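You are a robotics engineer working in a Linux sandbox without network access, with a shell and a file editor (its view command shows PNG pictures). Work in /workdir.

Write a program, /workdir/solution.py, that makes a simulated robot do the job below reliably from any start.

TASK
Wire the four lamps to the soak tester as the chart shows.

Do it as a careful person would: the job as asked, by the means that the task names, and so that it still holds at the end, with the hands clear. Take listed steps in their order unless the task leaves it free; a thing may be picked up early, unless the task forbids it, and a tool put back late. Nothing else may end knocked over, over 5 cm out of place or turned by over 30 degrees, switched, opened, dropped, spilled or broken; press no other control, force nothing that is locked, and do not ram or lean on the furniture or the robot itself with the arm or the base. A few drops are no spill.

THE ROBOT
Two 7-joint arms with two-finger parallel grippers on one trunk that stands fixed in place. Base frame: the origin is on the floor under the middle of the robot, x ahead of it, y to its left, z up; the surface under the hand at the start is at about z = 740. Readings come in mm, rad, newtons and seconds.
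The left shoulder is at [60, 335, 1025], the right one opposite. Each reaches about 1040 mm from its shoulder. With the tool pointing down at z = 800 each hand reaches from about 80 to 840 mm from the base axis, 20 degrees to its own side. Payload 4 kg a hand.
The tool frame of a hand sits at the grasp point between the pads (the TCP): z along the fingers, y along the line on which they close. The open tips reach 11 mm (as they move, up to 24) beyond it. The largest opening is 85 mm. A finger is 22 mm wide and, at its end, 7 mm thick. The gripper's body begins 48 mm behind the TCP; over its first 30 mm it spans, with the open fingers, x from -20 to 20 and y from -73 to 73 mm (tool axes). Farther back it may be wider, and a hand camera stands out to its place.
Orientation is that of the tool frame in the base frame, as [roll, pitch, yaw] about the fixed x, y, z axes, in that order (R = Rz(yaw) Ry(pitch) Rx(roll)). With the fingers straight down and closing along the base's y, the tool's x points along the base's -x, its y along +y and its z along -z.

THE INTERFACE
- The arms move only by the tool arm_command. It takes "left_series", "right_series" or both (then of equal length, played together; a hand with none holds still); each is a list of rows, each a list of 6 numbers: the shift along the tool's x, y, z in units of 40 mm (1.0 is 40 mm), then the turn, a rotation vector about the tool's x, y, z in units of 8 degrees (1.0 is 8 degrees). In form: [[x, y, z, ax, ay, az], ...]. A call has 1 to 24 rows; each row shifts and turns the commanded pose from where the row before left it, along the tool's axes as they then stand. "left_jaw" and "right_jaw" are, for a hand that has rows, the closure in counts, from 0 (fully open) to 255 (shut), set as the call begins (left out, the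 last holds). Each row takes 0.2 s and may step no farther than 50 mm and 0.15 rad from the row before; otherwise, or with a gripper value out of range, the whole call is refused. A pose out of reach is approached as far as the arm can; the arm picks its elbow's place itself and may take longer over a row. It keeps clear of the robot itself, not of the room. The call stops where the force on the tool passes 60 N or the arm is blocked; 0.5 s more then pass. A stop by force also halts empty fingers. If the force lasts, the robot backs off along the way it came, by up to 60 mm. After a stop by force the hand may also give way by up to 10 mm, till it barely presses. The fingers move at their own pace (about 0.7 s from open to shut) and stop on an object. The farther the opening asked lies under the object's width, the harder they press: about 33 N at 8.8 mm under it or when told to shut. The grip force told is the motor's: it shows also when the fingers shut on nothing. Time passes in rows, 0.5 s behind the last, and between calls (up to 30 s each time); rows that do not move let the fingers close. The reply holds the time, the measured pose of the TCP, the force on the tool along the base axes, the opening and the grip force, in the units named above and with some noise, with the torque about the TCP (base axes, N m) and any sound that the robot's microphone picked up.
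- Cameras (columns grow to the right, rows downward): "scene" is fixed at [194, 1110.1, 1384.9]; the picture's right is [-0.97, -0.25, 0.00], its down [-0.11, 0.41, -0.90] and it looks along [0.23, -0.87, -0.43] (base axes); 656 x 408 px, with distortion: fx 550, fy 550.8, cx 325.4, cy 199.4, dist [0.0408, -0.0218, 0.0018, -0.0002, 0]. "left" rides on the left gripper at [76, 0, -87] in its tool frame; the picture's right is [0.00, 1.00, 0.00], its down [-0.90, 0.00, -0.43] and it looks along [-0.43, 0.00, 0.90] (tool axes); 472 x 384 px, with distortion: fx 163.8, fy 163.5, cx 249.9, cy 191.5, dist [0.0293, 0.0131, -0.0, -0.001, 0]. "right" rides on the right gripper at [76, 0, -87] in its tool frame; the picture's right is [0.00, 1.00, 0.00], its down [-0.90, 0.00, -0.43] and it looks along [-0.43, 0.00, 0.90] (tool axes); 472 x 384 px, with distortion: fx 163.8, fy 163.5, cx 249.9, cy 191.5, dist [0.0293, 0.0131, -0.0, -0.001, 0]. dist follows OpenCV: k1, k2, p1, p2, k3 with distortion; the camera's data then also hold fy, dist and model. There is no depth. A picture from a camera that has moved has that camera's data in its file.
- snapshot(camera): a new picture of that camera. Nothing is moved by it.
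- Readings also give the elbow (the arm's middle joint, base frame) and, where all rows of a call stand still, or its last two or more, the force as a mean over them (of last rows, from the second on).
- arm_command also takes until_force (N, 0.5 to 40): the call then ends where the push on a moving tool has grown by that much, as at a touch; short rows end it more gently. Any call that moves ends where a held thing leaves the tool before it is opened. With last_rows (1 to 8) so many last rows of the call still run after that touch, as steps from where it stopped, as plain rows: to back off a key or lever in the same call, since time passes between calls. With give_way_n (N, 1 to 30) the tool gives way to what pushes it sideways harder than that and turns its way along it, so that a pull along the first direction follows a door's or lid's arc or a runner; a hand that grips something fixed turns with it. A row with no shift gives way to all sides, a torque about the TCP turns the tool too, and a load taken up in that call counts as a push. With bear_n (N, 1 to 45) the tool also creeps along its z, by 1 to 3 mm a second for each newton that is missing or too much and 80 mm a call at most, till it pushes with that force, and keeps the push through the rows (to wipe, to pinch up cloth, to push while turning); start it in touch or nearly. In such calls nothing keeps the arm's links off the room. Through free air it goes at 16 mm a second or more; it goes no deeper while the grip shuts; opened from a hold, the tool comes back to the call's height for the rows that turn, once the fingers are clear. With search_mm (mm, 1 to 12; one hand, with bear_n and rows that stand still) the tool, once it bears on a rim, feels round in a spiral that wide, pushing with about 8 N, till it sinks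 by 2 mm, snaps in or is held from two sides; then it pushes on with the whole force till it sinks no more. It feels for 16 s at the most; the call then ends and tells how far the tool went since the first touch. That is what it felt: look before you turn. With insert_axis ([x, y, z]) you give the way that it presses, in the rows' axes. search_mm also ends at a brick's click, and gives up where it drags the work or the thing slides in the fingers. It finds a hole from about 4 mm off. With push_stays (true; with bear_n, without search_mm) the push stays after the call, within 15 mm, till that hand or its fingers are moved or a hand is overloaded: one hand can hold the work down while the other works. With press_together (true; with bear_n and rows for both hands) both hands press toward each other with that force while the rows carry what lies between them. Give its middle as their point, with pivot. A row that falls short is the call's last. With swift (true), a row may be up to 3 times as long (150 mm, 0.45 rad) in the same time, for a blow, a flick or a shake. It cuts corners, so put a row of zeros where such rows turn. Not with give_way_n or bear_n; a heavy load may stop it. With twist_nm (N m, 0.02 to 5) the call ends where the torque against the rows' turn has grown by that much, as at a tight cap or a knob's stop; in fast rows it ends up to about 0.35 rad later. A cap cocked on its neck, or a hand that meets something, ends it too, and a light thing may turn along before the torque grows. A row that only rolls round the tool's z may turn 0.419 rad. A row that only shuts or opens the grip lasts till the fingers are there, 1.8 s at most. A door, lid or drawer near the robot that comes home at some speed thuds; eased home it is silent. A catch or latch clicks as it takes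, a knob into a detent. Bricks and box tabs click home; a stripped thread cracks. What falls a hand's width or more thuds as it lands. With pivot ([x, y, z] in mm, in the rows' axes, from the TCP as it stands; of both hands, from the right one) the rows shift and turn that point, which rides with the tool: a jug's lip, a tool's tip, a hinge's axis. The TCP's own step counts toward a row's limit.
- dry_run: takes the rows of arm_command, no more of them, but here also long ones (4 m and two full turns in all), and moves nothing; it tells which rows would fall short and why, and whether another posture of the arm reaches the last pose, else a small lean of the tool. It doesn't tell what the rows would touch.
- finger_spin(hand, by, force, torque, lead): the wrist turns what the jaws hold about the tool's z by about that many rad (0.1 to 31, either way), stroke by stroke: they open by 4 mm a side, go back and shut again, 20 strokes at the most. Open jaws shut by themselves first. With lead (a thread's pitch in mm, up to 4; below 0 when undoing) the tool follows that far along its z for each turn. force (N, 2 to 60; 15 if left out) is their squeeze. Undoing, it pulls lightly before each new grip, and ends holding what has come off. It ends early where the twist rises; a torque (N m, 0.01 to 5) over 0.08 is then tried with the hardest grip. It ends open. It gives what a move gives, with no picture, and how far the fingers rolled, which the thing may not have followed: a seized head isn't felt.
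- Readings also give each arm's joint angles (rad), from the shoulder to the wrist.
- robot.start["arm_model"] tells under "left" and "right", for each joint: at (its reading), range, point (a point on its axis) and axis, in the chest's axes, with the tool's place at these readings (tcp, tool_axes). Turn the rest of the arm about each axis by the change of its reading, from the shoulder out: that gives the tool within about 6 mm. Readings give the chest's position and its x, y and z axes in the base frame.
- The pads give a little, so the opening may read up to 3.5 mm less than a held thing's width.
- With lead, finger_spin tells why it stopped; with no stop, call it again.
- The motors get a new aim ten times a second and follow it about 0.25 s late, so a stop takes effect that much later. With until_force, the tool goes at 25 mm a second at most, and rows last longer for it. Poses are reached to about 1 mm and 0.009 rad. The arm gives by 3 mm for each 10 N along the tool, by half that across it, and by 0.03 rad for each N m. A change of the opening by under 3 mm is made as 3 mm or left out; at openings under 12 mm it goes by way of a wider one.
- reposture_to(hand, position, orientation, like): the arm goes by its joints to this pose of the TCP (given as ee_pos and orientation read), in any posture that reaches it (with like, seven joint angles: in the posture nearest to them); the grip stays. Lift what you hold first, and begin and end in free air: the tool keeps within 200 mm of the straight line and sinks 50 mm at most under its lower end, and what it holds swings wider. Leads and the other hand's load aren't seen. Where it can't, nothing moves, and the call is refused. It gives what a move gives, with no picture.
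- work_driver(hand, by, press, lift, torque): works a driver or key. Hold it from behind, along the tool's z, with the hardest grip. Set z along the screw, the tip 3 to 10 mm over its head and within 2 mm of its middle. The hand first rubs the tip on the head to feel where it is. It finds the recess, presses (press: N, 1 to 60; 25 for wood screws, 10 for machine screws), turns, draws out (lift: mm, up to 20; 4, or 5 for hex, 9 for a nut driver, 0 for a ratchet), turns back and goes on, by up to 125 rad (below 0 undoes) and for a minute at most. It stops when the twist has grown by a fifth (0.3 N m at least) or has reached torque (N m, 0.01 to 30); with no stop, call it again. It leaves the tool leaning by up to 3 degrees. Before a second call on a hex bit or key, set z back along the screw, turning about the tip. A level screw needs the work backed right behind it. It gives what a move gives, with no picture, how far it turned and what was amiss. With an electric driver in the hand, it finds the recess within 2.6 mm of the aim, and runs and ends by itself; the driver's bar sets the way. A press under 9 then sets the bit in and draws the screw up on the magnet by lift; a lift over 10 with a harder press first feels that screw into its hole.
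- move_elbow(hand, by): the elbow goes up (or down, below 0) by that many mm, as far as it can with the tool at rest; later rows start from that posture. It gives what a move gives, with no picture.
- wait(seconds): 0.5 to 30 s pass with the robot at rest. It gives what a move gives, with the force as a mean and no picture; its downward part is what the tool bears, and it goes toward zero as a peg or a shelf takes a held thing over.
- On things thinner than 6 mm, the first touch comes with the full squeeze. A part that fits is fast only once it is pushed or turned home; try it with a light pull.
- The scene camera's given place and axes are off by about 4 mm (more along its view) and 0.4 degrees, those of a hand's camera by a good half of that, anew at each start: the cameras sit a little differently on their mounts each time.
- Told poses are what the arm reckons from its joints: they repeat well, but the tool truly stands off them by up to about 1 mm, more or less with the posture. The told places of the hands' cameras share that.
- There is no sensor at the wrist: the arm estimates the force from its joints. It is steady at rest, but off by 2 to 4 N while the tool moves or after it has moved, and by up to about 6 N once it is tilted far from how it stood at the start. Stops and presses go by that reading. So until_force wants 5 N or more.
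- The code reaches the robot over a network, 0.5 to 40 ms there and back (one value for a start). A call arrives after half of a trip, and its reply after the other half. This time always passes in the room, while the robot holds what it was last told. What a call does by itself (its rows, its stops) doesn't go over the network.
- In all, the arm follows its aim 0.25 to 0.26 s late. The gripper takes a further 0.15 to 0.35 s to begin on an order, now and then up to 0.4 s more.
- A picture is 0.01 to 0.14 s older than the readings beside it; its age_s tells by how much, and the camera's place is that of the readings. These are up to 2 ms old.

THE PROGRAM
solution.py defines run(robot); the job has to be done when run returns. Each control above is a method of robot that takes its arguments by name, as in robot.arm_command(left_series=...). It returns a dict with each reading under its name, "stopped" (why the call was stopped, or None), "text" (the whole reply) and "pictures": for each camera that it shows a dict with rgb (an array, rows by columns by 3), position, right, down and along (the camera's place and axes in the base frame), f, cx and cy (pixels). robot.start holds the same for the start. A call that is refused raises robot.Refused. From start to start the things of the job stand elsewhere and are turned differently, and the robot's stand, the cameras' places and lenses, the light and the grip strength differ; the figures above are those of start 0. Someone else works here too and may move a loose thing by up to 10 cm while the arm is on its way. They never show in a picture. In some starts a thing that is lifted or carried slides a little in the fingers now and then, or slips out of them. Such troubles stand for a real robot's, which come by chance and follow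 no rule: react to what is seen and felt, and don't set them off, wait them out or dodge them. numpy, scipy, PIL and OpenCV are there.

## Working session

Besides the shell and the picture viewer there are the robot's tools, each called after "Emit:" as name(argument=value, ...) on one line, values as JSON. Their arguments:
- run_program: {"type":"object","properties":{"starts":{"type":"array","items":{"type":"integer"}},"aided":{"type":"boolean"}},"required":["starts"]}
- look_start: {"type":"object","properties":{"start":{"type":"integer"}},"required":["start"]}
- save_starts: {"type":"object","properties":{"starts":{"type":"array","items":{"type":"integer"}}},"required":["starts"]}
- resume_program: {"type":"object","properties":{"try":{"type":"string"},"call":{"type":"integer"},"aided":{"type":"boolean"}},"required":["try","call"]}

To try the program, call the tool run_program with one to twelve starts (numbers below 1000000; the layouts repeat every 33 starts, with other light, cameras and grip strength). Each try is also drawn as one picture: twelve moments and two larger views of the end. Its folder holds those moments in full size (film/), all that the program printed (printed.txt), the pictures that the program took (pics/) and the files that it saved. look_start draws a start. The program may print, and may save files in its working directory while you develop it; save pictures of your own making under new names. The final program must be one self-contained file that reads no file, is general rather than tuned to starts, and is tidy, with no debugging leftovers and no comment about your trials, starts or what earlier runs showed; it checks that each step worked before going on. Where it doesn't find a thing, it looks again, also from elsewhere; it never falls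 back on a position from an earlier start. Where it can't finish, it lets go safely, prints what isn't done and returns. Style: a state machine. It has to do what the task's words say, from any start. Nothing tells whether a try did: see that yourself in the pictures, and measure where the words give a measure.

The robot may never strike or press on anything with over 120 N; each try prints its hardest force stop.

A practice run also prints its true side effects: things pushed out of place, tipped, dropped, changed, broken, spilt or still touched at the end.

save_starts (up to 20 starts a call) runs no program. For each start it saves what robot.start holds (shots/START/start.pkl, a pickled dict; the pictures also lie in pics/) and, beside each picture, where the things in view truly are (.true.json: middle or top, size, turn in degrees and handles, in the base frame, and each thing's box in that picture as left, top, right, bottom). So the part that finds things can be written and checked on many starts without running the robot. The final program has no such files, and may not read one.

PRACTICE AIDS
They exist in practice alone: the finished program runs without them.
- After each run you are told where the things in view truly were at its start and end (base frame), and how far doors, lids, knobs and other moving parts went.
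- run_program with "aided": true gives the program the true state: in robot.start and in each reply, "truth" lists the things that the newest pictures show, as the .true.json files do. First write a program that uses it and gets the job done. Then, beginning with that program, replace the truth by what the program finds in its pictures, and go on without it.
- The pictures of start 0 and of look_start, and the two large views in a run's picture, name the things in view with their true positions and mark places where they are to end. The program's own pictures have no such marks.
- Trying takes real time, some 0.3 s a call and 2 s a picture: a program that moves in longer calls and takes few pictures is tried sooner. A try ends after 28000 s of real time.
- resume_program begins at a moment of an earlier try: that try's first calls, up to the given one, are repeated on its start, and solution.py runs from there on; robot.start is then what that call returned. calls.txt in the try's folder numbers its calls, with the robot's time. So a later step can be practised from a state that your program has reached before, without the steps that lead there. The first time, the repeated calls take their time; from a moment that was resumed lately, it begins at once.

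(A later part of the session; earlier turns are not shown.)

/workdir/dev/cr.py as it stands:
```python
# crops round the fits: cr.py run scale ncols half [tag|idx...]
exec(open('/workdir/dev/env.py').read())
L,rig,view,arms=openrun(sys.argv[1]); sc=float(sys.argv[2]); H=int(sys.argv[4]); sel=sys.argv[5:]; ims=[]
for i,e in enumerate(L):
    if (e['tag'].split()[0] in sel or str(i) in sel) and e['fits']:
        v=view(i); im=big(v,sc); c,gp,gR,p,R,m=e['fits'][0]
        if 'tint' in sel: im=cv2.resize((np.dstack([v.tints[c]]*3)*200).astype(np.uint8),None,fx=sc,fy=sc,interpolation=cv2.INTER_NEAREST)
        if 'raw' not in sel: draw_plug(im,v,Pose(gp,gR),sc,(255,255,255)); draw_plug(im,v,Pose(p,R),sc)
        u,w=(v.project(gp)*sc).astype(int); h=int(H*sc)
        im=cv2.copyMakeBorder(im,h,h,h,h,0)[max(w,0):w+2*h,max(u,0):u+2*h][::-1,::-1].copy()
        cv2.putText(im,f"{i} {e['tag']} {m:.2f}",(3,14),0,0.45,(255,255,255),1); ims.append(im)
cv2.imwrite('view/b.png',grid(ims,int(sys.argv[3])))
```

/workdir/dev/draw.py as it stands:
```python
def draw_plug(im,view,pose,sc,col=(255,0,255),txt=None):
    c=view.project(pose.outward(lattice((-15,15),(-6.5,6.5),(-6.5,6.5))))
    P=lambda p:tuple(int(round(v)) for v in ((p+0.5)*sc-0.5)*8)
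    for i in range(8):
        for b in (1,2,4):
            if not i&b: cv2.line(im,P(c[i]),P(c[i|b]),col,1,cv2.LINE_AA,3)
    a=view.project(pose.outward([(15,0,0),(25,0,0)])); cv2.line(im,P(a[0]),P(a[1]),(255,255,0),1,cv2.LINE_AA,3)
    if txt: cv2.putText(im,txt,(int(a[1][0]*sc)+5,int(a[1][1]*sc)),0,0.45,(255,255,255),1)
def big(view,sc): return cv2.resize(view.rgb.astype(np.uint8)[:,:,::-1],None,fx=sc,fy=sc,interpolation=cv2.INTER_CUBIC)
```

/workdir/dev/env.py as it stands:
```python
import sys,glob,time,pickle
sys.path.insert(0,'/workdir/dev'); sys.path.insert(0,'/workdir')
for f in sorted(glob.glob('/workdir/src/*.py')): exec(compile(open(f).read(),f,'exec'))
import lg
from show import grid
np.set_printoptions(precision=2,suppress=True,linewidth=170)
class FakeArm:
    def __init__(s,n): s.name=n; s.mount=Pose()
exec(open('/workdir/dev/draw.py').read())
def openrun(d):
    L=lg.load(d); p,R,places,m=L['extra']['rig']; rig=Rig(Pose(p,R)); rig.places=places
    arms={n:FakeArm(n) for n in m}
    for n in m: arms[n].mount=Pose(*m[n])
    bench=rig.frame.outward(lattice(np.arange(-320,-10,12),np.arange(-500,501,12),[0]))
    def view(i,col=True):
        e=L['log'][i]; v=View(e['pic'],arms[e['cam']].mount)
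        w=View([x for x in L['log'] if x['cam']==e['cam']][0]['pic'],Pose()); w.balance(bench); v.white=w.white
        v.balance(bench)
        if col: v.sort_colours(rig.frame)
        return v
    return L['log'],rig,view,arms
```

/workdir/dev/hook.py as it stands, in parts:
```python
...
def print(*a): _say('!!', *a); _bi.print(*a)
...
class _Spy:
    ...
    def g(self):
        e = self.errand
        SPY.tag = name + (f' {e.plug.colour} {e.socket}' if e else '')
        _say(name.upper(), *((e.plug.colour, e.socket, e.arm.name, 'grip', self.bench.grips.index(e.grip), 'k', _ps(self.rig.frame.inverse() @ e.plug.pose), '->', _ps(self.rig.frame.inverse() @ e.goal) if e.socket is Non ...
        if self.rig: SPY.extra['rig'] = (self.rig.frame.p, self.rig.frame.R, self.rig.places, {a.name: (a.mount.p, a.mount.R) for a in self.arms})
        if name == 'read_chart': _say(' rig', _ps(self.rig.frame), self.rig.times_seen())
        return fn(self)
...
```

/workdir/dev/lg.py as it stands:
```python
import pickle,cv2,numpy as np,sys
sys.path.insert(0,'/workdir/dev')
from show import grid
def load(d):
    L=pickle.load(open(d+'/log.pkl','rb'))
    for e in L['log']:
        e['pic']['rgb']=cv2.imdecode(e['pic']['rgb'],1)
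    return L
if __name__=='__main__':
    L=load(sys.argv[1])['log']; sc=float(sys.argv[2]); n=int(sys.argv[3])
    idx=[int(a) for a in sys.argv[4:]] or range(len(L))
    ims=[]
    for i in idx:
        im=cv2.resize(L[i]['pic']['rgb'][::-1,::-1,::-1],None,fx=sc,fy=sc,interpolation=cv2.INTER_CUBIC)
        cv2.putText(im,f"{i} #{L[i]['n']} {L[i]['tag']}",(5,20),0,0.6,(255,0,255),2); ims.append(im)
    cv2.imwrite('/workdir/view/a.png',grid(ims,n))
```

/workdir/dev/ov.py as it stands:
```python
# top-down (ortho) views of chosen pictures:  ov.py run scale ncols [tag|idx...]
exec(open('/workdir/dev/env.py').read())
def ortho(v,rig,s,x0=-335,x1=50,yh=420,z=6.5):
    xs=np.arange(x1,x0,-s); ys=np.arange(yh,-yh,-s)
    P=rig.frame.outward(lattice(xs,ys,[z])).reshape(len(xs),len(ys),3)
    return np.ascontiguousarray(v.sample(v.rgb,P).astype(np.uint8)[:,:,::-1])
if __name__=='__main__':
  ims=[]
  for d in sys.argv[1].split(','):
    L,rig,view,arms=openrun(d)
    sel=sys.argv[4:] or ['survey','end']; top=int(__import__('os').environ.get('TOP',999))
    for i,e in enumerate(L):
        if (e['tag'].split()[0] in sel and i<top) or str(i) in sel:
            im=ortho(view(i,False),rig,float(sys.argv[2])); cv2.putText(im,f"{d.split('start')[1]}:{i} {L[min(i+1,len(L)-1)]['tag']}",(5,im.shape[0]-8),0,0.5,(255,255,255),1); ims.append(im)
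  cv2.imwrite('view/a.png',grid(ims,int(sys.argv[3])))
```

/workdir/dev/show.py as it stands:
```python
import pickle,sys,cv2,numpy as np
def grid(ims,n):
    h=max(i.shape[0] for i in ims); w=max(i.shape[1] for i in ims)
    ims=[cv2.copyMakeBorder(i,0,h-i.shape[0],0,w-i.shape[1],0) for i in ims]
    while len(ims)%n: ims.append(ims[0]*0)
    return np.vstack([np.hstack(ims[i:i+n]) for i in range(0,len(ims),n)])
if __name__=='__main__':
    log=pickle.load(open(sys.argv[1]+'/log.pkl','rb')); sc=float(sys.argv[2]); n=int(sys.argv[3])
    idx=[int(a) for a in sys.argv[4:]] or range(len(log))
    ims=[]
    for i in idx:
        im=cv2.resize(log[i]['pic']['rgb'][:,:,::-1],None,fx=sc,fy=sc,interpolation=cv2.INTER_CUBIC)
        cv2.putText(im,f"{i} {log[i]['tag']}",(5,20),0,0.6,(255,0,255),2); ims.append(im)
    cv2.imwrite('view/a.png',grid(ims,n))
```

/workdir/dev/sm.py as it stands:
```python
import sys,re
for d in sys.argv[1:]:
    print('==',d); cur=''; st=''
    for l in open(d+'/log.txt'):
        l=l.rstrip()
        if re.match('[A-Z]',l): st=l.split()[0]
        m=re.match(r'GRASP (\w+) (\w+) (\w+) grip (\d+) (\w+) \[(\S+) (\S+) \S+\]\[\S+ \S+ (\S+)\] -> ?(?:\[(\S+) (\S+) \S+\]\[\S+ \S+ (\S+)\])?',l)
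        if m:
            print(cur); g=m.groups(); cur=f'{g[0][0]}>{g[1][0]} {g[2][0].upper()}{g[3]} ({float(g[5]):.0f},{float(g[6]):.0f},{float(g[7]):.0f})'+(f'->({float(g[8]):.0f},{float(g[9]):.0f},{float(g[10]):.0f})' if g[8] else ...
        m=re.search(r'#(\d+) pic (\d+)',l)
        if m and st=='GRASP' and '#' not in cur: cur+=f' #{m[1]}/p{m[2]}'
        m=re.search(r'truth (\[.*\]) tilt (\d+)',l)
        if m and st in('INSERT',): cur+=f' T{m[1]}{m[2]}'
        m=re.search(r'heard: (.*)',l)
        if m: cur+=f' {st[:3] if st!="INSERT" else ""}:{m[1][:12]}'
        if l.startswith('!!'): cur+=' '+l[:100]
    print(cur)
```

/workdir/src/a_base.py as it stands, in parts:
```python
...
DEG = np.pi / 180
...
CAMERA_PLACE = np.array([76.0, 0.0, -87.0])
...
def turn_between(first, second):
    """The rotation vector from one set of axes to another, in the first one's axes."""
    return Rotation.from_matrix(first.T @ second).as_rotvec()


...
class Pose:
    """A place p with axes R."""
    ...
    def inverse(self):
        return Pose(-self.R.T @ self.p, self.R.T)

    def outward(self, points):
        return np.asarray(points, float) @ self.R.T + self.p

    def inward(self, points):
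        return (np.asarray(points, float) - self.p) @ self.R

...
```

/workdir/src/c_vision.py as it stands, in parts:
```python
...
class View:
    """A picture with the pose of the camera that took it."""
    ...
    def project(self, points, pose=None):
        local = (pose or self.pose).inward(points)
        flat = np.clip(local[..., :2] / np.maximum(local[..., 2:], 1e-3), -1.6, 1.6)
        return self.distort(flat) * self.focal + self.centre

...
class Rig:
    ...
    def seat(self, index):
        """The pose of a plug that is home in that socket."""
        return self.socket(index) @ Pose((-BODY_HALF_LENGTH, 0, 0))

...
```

View /workdir/start0/pics/000_scene.png

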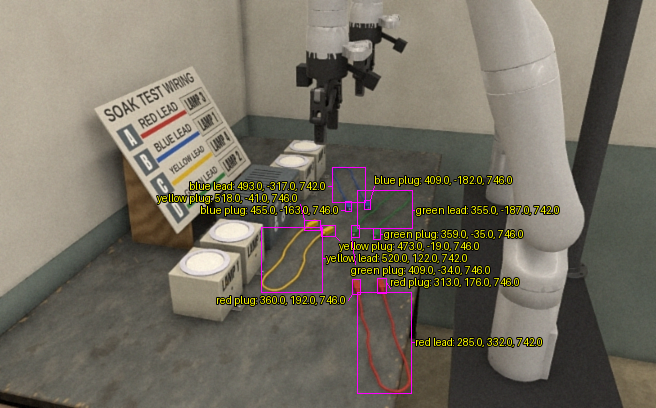

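```bash
cd /workdir && python dev/sm.py runs/013_start2 runs/013_start10 runs/013_start21 && python dev/ov.py runs/013_start2 2.2 3
```

```text
== runs/013_start2

b>N R8 (-49,-15,68)->(-285,0,106) #32/p11
b>1 L0 (-95,3,69) #49/p14 T[1.1 -0.1 0.6]90 :snap
y>2 R0 (-116,84,-81) #71/p19 T[-1.4 -0.3 0.8]90 :snap
g>3 L4 (-194,-57,81) #93/p24 T[2.4 0.6 0.5]92 :snap
r>0 R0 (-257,85,-85) #130/p35 T[-1.0 -0.3 0.5]90 :snap
y>7 R0 (-231,7,-91) #149/p40 T[-1.0 -0.5 0.4]90 :snap
b>4 L0 (-305,27,151) #173/p45 T[0.2 -0.0 -0.1]93 :snap
g>5 L3 (-155,-66,85) #194/p50 T[1.6 0.1 2.1]95 :snap
r>6 R0 (-307,81,-84) #217/p55 T[-0.4 0.4 1.2]90 :snap !! wired 8 rounds 10 t 384.2
== runs/013_start10

b>1 L0 (-76,-157,65) #35/p11 T[0.9 0.7 -0.2]90 :snap | stopp
y>2 L10 (-145,94,-86) #54/p16 T[-1.0 -0.1 -0.1]90 :snap
r>0 L10 (-165,8,-103) #94/p27 T[-1.1 0.1 0.5]90 :snap
g>3 L3 (-218,-143,116) #114/p32 T[0.9 0.0 0.8]89 :snap
b>4 L2 (-16,-158,20) #133/p37 T[0.0 0.9 0.9]90 :snap
r>6 R0 (-214,17,-100) #156/p42 T[-0.8 -0.4 -0.1]90 :snap
y>7 R0 (-237,79,-119) #176/p47 T[-1.2 0.1 0.0]90 :snap
g>5 L0 (-267,-223,128) #199/p52 T[0.5 0.5 0.1]90 :snap !! wired 8 rounds 9 t 365.1
== runs/013_start21

b>N R8 (-23,-100,107)->(-165,120,112) #32/p11
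y>2 L11 (-63,111,-71) #47/p14 T[-1.0 -0.5 0.2]89 :snap
r>0 R0 (-194,20,-82) #69/p19 T[-0.7 -0.9 0.4]90 :snap
b>1 R13 (-165,118,119) #88/p24 T[1.1 -1.6 0.1]90 :snap
b>N R7 (-120,65,106)->(-195,90,116) #111/p29 !! CARRY: the right arm did not arrive: stopped in row 4 (right hand): the held thing left the tool;
g>3 R10 (-229,-158,53) #124/p32 T[-0.8 -1.3 -0.2]90 :snap
b>N R8 (-144,48,132)->(-285,-60,158) #146/p37
y>7 R0 (-161,32,-78) #161/p40 T[-1.1 -1.1 -0.2]90 :snap
r>6 R0 (-244,13,-82) #181/p45 T[-1.3 -0.5 0.2]89 :snap
g>5 L0 (-272,-128,46) #204/p50 T[1.1 0.6 -0.1]90 :snap
b>4 L0 (-293,-55,162) #224/p55 T[0.6 0.2 0.3]90 :snap !! wired 8 rounds 12 t 438.9
```

View /workdir/view/a.png

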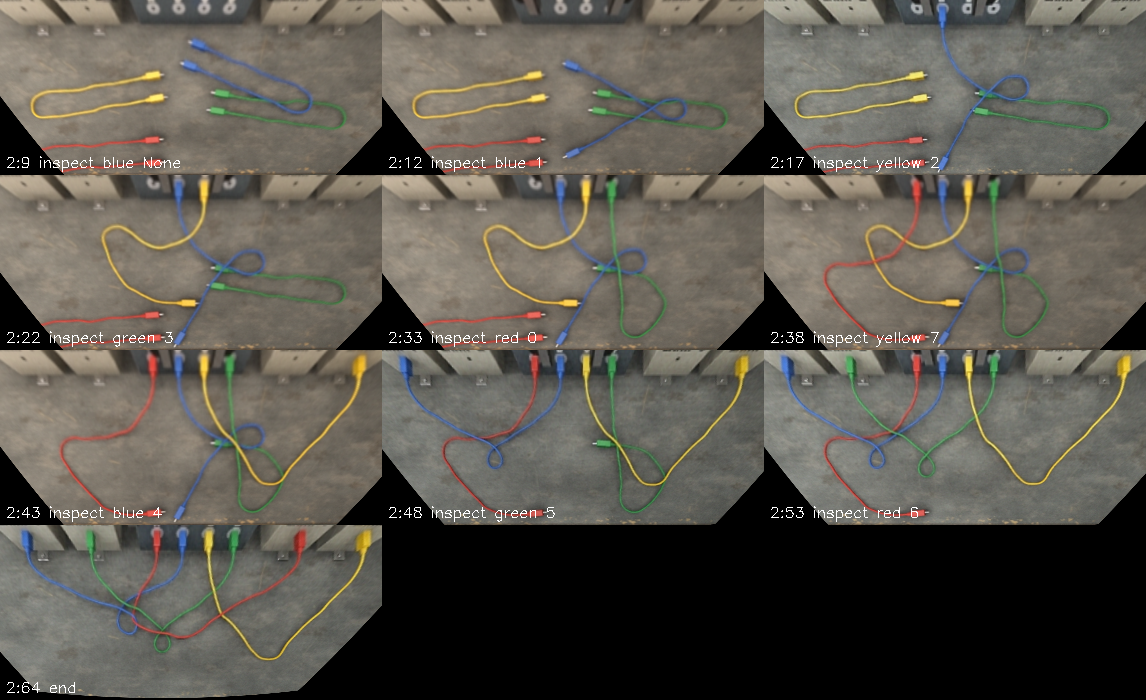

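```bash
cd /workdir && grep -n -A28 "^GRASP yellow 7" runs/013_start26/log.txt | cut -c1-170 | tail -24; python - <<'E'
exec(open('/workdir/dev/env.py').read())
L,rig,view,arms=openrun('runs/013_start26')
last=None
for i,e in enumerate(L):
    for o in e['truth'] or []:
        if o['name']=='yellow plug':
            p=rig.seat(7).inward(o['centre'])
            if np.linalg.norm(p)<12:
                s=f"{p[0]:.0f}"
                if s!=last: print(i,e['n'],e['tag'],p,o['tilt'])
                last=s
E
```

```text
296-  #170 t277 r 5 force=8 p[-186.8 -68.4 26.6] F[1 2 2] g22.8 
297-  #171 t278 r 1 t_jaw=255 p[-186.7 -68.4 26.8] F[0 3 2] g13.2 
298-CARRY
299-  #172 t283 r 24  p[-79.0 -331.2 189.7] F[2 -1 -2] g13.2 
300-  #173 t285 r 7  p[-53.2 -330.4 62.1] F[-1 1 -1] g13.2 
301-INSERT
302-  #174 pic 47 right
303-   fit yellow 0.026 d[0.0 2.1 -1.0][0.0 0.0 0.0] truth [-0.1 -0.2 0.9] tilt 90
304-  #175 t286 r 3  p[-40.3 -330.4 62.4] F[-0 1 1] g13.2 
305-  #176 t288 r 6 force=12 p[-28.1 -331.2 62.6] F[-8 -2 2] g13.2 
306-  #177 t289 r 5 force=25 p[-21.3 -331.2 62.9] F[-22 -1 9] g13.2 heard: snap
307-LET_GO
308-  #178 t290 r 2  p[-21.6 -331.3 62.5] F[1 1 -1] g13.2 
309-  #179 t291 r 1 t_jaw=186 p[-21.4 -331.5 63.7] F[0 2 -0] g22.8 
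310-  #180 t293 r 7  p[-84.3 -331.2 122.6] F[0 1 -0] g22.8 
311-  #181 pic 48 right
312-   fit yellow 0.034 d[-0.8 0.5 0.0][0.0 0.0 0.0] truth [1.4 -2.0 0.7] tilt 90
313-SURVEY
314-  #182 t296 r 10  p[-185.9 -69.2 269.3] F[1 0 0] g22.8 
315-  #183 t297 r 3  p[-185.5 0.9 269.2] F[0 2 -2] g22.8 
316-  #184 pic 49 right
317-   found red 
318-   found green 0.04[-208 -145 6]h89
319-   found blue 0.01[-300 -194 6]h150 | 0.26[-45 16 6]h35 | 0.35[-63 -203 6]h-100
48 181 let_go yellow 7 [ 1.42 -2.    0.73] 90
52 199 insert green 5 [-2.58 -1.    1.73] 89
```

```bash
cd /workdir && python - <<'E'
import re,glob,numpy as np
for d in sorted(glob.glob('runs/01[123]_*')):
    out=[];g=None
    for l in open(d+'/log.txt'):
        if re.match('[A-Z]',l): st=l.split()[0]
        m=re.match(r'GRASP (\w+) (\w+) (\w+) grip (\d+)',l)
        if m: g=m.groups()
        m=re.search(r'fit \w+ (\S+) d\[(\S+) (\S+) (\S+)\].*truth \[(\S+) (\S+) (\S+)\]',l)
        if m and st=='INSERT': dl=float(m[3])*(1 if int(g[3])<10 else -1)
        if m and st=='LET_GO': out.append(f"{g[2][0]}{g[1]} {dl:.1f}/{-float(m[6]):.1f}")
    print(d[5:],' '.join(out))
E
```

```text
011_start0 r2 0.1/0.3 r1 -0.0/0.3 r3 0.0/0.3 r5 -0.0/0.0 r0 -0.1/0.3 r6 0.5/0.4 l4 1.0/0.4 r7 0.1/0.4
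012_start1 l2 -1.2/-1.6 l1 -1.6/-1.6 l4 -1.4/-1.3 l3 -1.3/-1.6 r7 -2.1/-1.5 l5 -1.2/-1.2 l0 -1.5/-1.6 r6 -1.4/-1.3
012_start10 l1 -0.4/-1.1 l4 -0.6/-0.8 l2 0.6/-1.1 l3 -0.3/-1.1 r0 -0.5/-1.1 r7 -0.5/-0.5 r6 -0.4/-0.9 l5 -0.5/-1.0
012_start19 l1 1.3/0.8 l3 1.2/0.8 r2 1.5/0.8 l5 1.2/0.6 l4 -0.2/0.7 r7 1.7/1.1 r0 1.7/0.8 r6 1.9/1.2
012_start2 r2 -1.1/-1.3 l3 0.3/-1.3 l1 0.2/-1.3 r7 -1.0/-0.9 r0 -1.4/-1.3 l4 0.1/-1.2 l5 -0.0/-1.5 r6 -1.2/-0.9
012_start21 l2 0.9/-0.3 r7 -1.7/-0.1 l1 0.3/-0.3 l4 -0.1/-0.2 r0 -1.4/-0.3 r3 0.6/-0.3 r6 -1.3/-0.2 l5 -0.1/-0.2
012_start4 l2 -0.4/-1.1 r7 -0.9/-0.7 r1 2.4/-1.1 r3 2.0/-1.1 l4 -0.5/-1.3 r0 -0.5/-1.1 r6 -0.6/-0.8 l5 -0.8/-1.0
013_start10 l1 -1.0/-1.7 l2 -0.1/-1.7 l0 0.0/-1.7 l3 -1.2/-1.7 l4 -1.2/-1.2 r6 -1.3/-1.5 r7 -1.3/-1.2 l5 -1.1/-1.5
013_start2 l1 -0.1/-1.1 r2 -1.1/-1.1 l3 -0.2/-1.1 r0 -0.8/-1.1 r7 -1.2/-1.1 l4 -0.0/-0.8 l5 0.0/-1.2 r6 -0.6/-0.9
013_start21 l2 0.6/-0.2 r0 -1.4/-0.2 r1 1.0/-0.2 r3 0.3/-0.2 r7 -1.1/-0.2 r6 -1.0/-0.1 l5 -0.0/-0.3 l4 -0.1/-0.5
013_start23 l1 -0.8/-1.3 r2 -0.4/-1.3 r0 -0.4/-1.3 l3 -1.1/-1.3 r6 -0.5/-1.2 r4 -0.5/-1.3 l5 -0.9/-1.4
013_start26 l2 -0.1/1.7 r1 0.0/1.7 l3 1.5/1.7 l0 -0.1/1.7 r7 2.1/2.0 l5 1.5/1.4 l4 1.1/1.2
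013_start4 l2 -0.6/-1.4 r1 1.7/-1.4 r3 1.7/-1.4 r0 -1.0/-1.4 l5 -0.7/-1.3 l4 -0.6/-1.3 r7 -0.7/-1.4 r6 1.9/-1.3
```

```bash
cd /workdir && python dev/sm.py runs/013_start4 | head -6 | cut -c1-150; grep -n "^INSERT" -A2 runs/013_start21/log.txt | grep -v "^--" | grep -v INSERT | cut -c1-120; python dev/cr.py runs/013_start21 4 4 34 insert; cat dev/draw.py
```

```text
== runs/013_start4

y>2 L11 (-61,74,-68) #35/p11 T[0.0 -0.4 1.7]89 :snap | stopp
b>N R8 (-66,-147,100)->(-285,-30,118) #57/p16
y>N R0 (-114,-36,-44)->(-285,-180,-76) #70/p19
b>1 R10 (-140,-110,65) #83/p22 T[1.5 -0.3 1.4]90 :snap | stopp
83-  #51 pic 15 left
84-   fit yellow 0.038 d[-1.1 -0.6 0.0][0.0 0.0 0.0] truth [-1.0 -0.5 0.2] tilt 89
123-  #74 pic 20 right
124-   fit red 0.024 d[-0.0 -1.4 0.1][0.0 0.0 0.0] truth [-0.7 -0.9 0.4] tilt 90
161-  #95 pic 25 right
162-   fit blue 0.036 d[0.9 -1.0 0.0][0.0 0.0 0.0] truth [1.1 -1.6 0.1] tilt 90
228-  #130 pic 33 right
229-   fit green 0.031 d[0.3 -0.3 0.0][0.0 0.0 0.0] truth [-0.8 -1.3 -0.2] tilt 90
296-  #167 pic 41 right
297-   fit yellow 0.023 d[0.0 -1.1 0.3][0.0 0.0 0.0] truth [-1.1 -1.1 -0.2] tilt 90
331-  #187 pic 46 right
332-   fit red 0.027 d[0.0 -1.0 -0.4][0.0 0.0 0.0] truth [-1.3 -0.5 0.2] tilt 89
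367-  #210 pic 51 left
368-   fit green 0.036 d[0.0 -0.0 1.0][0.0 0.0 0.0] truth [1.1 0.6 -0.1] tilt 90
398-  #230 pic 56 left
399-   fit blue 0.038 d[0.0 -0.1 0.5][0.0 0.0 0.0] truth [0.6 0.2 0.3] tilt 90
def draw_plug(im,view,pose,sc,col=(255,0,255),txt=None):
    c=view.project(pose.outward(lattice((-15,15),(-6.5,6.5),(-6.5,6.5))))
    P=lambda p:tuple(int(round(v)) for v in ((p+0.5)*sc-0.5)*8)
    for i in range(8):
        for b in (1,2,4):
            if not i&b: cv2.line(im,P(c[i]),P(c[i|b]),col,1,cv2.LINE_AA,3)
    a=view.project(pose.outward([(15,0,0),(25,0,0)])); cv2.line(im,P(a[0]),P(a[1]),(255,255,0),1,cv2.LINE_AA,3)
    if txt: cv2.putText(im,txt,(int(a[1][0]*sc)+5,int(a[1][1]*sc)),0,0.45,(255,255,255),1)
def big(view,sc): return cv2.resize(view.rgb.astype(np.uint8)[:,:,::-1],None,fx=sc,fy=sc,interpolation=cv2.INTER_CUBIC)
```

View /workdir/view/b.png

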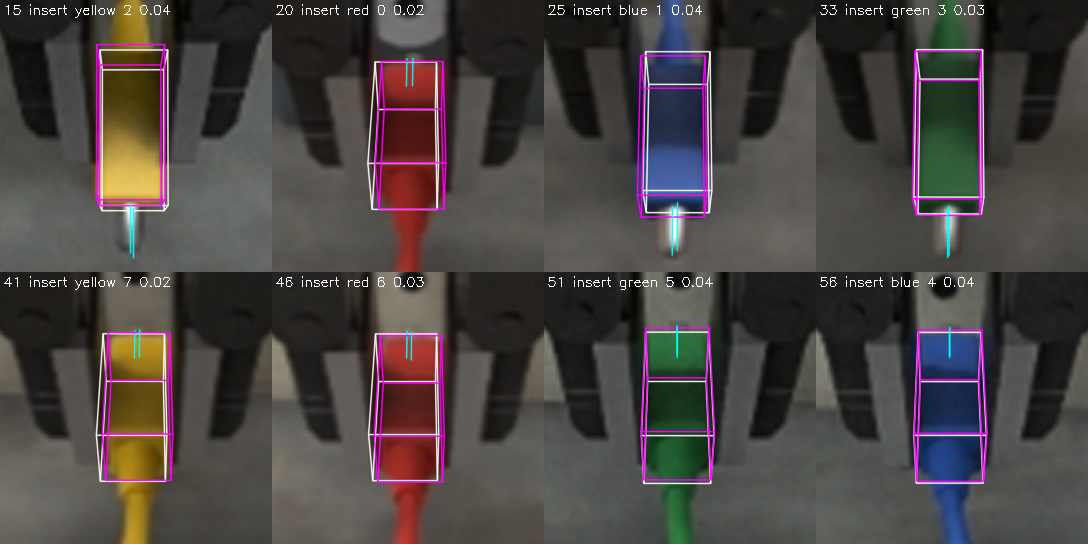

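```bash
cd /workdir && python - <<'E'
exec(open('/workdir/dev/env.py').read())
for run in ('runs/013_start21',):
  L,rig,view,arms=openrun(run)
  for n,a in arms.items(): print(n,a.mount.p,Rotation.from_matrix(a.mount.R).as_rotvec()/DEG)
  for i,e in enumerate(L):
    if e['tag'].split()[0] in('insert','grasp','measure_rig'):
        c=e['cam']; r=e['rep']; T=Pose(r[c+'_ee_pos'],Rotation.from_euler('xyz',r[c+'_orientation']).as_matrix())
        v=view(i,False); k=T.inverse()@v.told
        print(i,c,e['tag'][:8],f"{np.arctan2(-T.R[0,1],T.R[1,1])/DEG:.0f}",k.p,k.R[:,2], v.project(T.outward([0,0,20]),v.told))
E
```

```text
left [1.25 0.28 0.74] [ 0.1   0.12 -0.07]
right [-2.27  1.39 -3.74] [-0.03  0.04 -0.08]
0 left measure_ 1 [ 75.33  -0.55 -87.56] [-0.43  0.    0.9 ] [250.44 218.68]
1 left measure_ 40 [ 75.9   -0.16 -87.64] [-0.43 -0.    0.9 ] [250.32 219.34]
2 left measure_ 10 [ 75.34  -0.37 -87.81] [-0.43 -0.    0.9 ] [250.52 218.64]
3 left measure_ 30 [ 75.61  -0.33 -87.93] [-0.43 -0.    0.9 ] [250.57 218.81]
4 right measure_ -0 [ 75.71  -0.89 -86.08] [-0.43 -0.    0.9 ] [251.29 220.17]
5 right measure_ -40 [ 74.91  -0.56 -85.9 ] [-0.43  0.    0.9 ] [250.51 219.37]
6 right measure_ -10 [ 75.33  -1.09 -86.09] [-0.43  0.    0.9 ] [251.22 219.87]
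7 right measure_ -30 [ 75.19  -0.67 -85.87] [-0.43  0.    0.9 ] [250.73 219.86]
11 right grasp bl 17 [ 75.75  -1.02 -86.07] [-0.43 -0.    0.9 ] [251.43 220.35]
14 left grasp ye 110 [ 76.62   0.47 -87.66] [-0.43 -0.    0.9 ] [249.59 220.41]
15 left insert y -180 [ 75.65   0.36 -87.72] [-0.43  0.    0.9 ] [249.31 219.38]
19 right grasp re -82 [ 74.78   0.21 -86.39] [-0.43  0.    0.9 ] [249.52 219.47]
20 right insert r -0 [ 75.3   -1.16 -86.31] [-0.43 -0.    0.9 ] [251.41 219.61]
24 right grasp bl -61 [ 74.2    0.   -86.44] [-0.43 -0.    0.9 ] [249.9  218.69]
25 right insert b 180 [ 76.18   1.44 -86.34] [-0.43 -0.    0.9 ] [248.1 220.9]
29 right grasp bl 106 [ 76.99  -0.64 -86.55] [-0.43 -0.    0.9 ] [250.75 221.3 ]
32 right grasp gr -127 [ 74.87   1.03 -86.24] [-0.43  0.    0.9 ] [248.4  219.41]
33 right insert g -180 [ 75.8    0.75 -86.03] [-0.43  0.    0.9 ] [248.89 220.73]
37 right grasp bl 42 [ 76.36  -1.26 -86.37] [-0.43 -0.    0.9 ] [251.68 220.77]
40 right grasp ye -78 [ 74.74   0.17 -86.26] [-0.43  0.    0.9 ] [249.49 219.27]
41 right insert y -0 [ 75.18  -0.81 -86.07] [-0.43 -0.    0.9 ] [251.1  219.67]
45 right grasp re -81 [ 74.71   0.35 -86.06] [-0.43  0.    0.9 ] [249.33 219.44]
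46 right insert r 0 [ 75.67  -1.   -86.17] [-0.43  0.    0.9 ] [251.07 220.19]
50 left grasp gr 46 [ 75.94   0.03 -87.77] [-0.43 -0.    0.9 ] [250.12 219.26]
51 left insert g 0 [ 75.46  -0.4  -87.73] [-0.43  0.    0.9 ] [250.38 218.98]
55 left grasp bl 162 [ 75.75   0.64 -87.71] [-0.43 -0.    0.9 ] [249.12 219.46]
56 left insert b -0 [ 75.58  -0.38 -87.37] [-0.43  0.    0.9 ] [250.28 219.17]
```

```bash
cd /workdir && python - <<'E'
exec(open('/workdir/dev/env.py').read())
import re
K=[]
for d in sorted(glob.glob('shots/*/start.pkl')):
    s=pickle.load(open(d,'rb'))
    for c in ('left','right'):
        T=Pose(s[c+'_ee_pos'],Rotation.from_euler('xyz',s[c+'_orientation']).as_matrix())
        k=T.inverse()@View(s['pictures'][c]).told
        if not K: R0=k.R
        K.append(np.r_[k.p,turn_between(R0,k.R)*1000])
K=np.array(K); print(len(K),K.mean(0),K.std(0),np.abs(K-K.mean(0)).max(0))
A=[]
for run in sorted(glob.glob('runs/01[23]_*')):
  L,rig,view,arms=openrun(run); B={'left':[],'right':[]}
  for i,e in enumerate(L):
        c=e['cam']; r=e['rep']; T=Pose(r[c+'_ee_pos'],Rotation.from_euler('xyz',r[c+'_orientation']).as_matrix())
        told=View(e['pic']).told; b=told.p-T.outward(CAMERA_PLACE)
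        B[c].append(np.r_[b,turn_between(T.R@R0,told.R)*1000])
        if e['tag'].startswith('insert'):
            col=e['tag'].split()[1]; o=min([o for o in e['truth'] if o['name']==col+' plug'],key=lambda o:np.linalg.norm(T.p-o['centre']))
            if abs(o['tilt']-90)<3: A.append((b[1],(o['centre']-T.outward([0,0,18]))[1]))
  print(run[5:],*[f"{np.mean(B[c],0)}{np.std(B[c],0)}" for c in ('right',)])
A=np.array(A); print(np.corrcoef(A.T)[0,1],A.std(0),(A[:,1]-A[:,0]).std())
E
```

```text
66 [ 75.77  -0.05 -86.96  -1.11   0.28   0.19] [0.86 0.81 0.86 1.13 1.27 1.09] [2.13 1.78 1.24 2.95 2.89 2.26]
012_start1 [-1.02 -1.1  -0.94 -1.04 -0.62 -1.2 ][0.17 0.18 0.19 1.14 0.77 0.65]
012_start10 [ 0.78 -1.71 -0.94 -1.    1.81 -1.26][0.22 0.23 0.16 0.55 0.64 0.65]
012_start19 [-0.09  1.53 -0.89 -1.36  1.68  0.5 ][0.24 0.21 0.17 1.68 0.74 0.56]
012_start2 [-0.93 -1.35 -0.87 -1.57 -0.14  0.71][0.24 0.23 0.18 0.62 0.83 0.58]
012_start21 [ 0.68 -1.13 -0.63 -1.8   0.31  0.35][0.2  0.24 0.19 0.88 0.79 0.56]
012_start4 [-0.32 -1.43 -0.81 -1.51 -0.13  0.75][0.27 0.25 0.18 0.68 0.81 0.58]
013_start10 [ 0.73 -1.64 -0.93 -1.28  1.75 -1.19][0.21 0.16 0.2  0.72 0.67 0.67]
013_start2 [-0.88 -1.33 -0.87 -1.6   0.05  0.99][0.22 0.21 0.13 0.63 0.8  0.53]
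013_start21 [ 0.7  -1.11 -0.66 -1.89  0.35  0.18][0.24 0.25 0.18 0.91 0.84 0.6 ]
013_start23 [-0.72 -0.93 -0.74 -1.87 -0.15 -0.88][0.21 0.18 0.13 0.79 0.89 0.87]
013_start26 [-1.27  0.75 -0.96 -1.05  1.8  -1.09][0.23 0.2  0.18 0.63 0.78 0.71]
013_start4 [-0.34 -1.38 -0.81 -1.54 -0.15  0.65][0.3  0.18 0.16 0.85 0.73 0.63]
0.16598742796814256 [0.8  0.53] 0.8836416318864306
```

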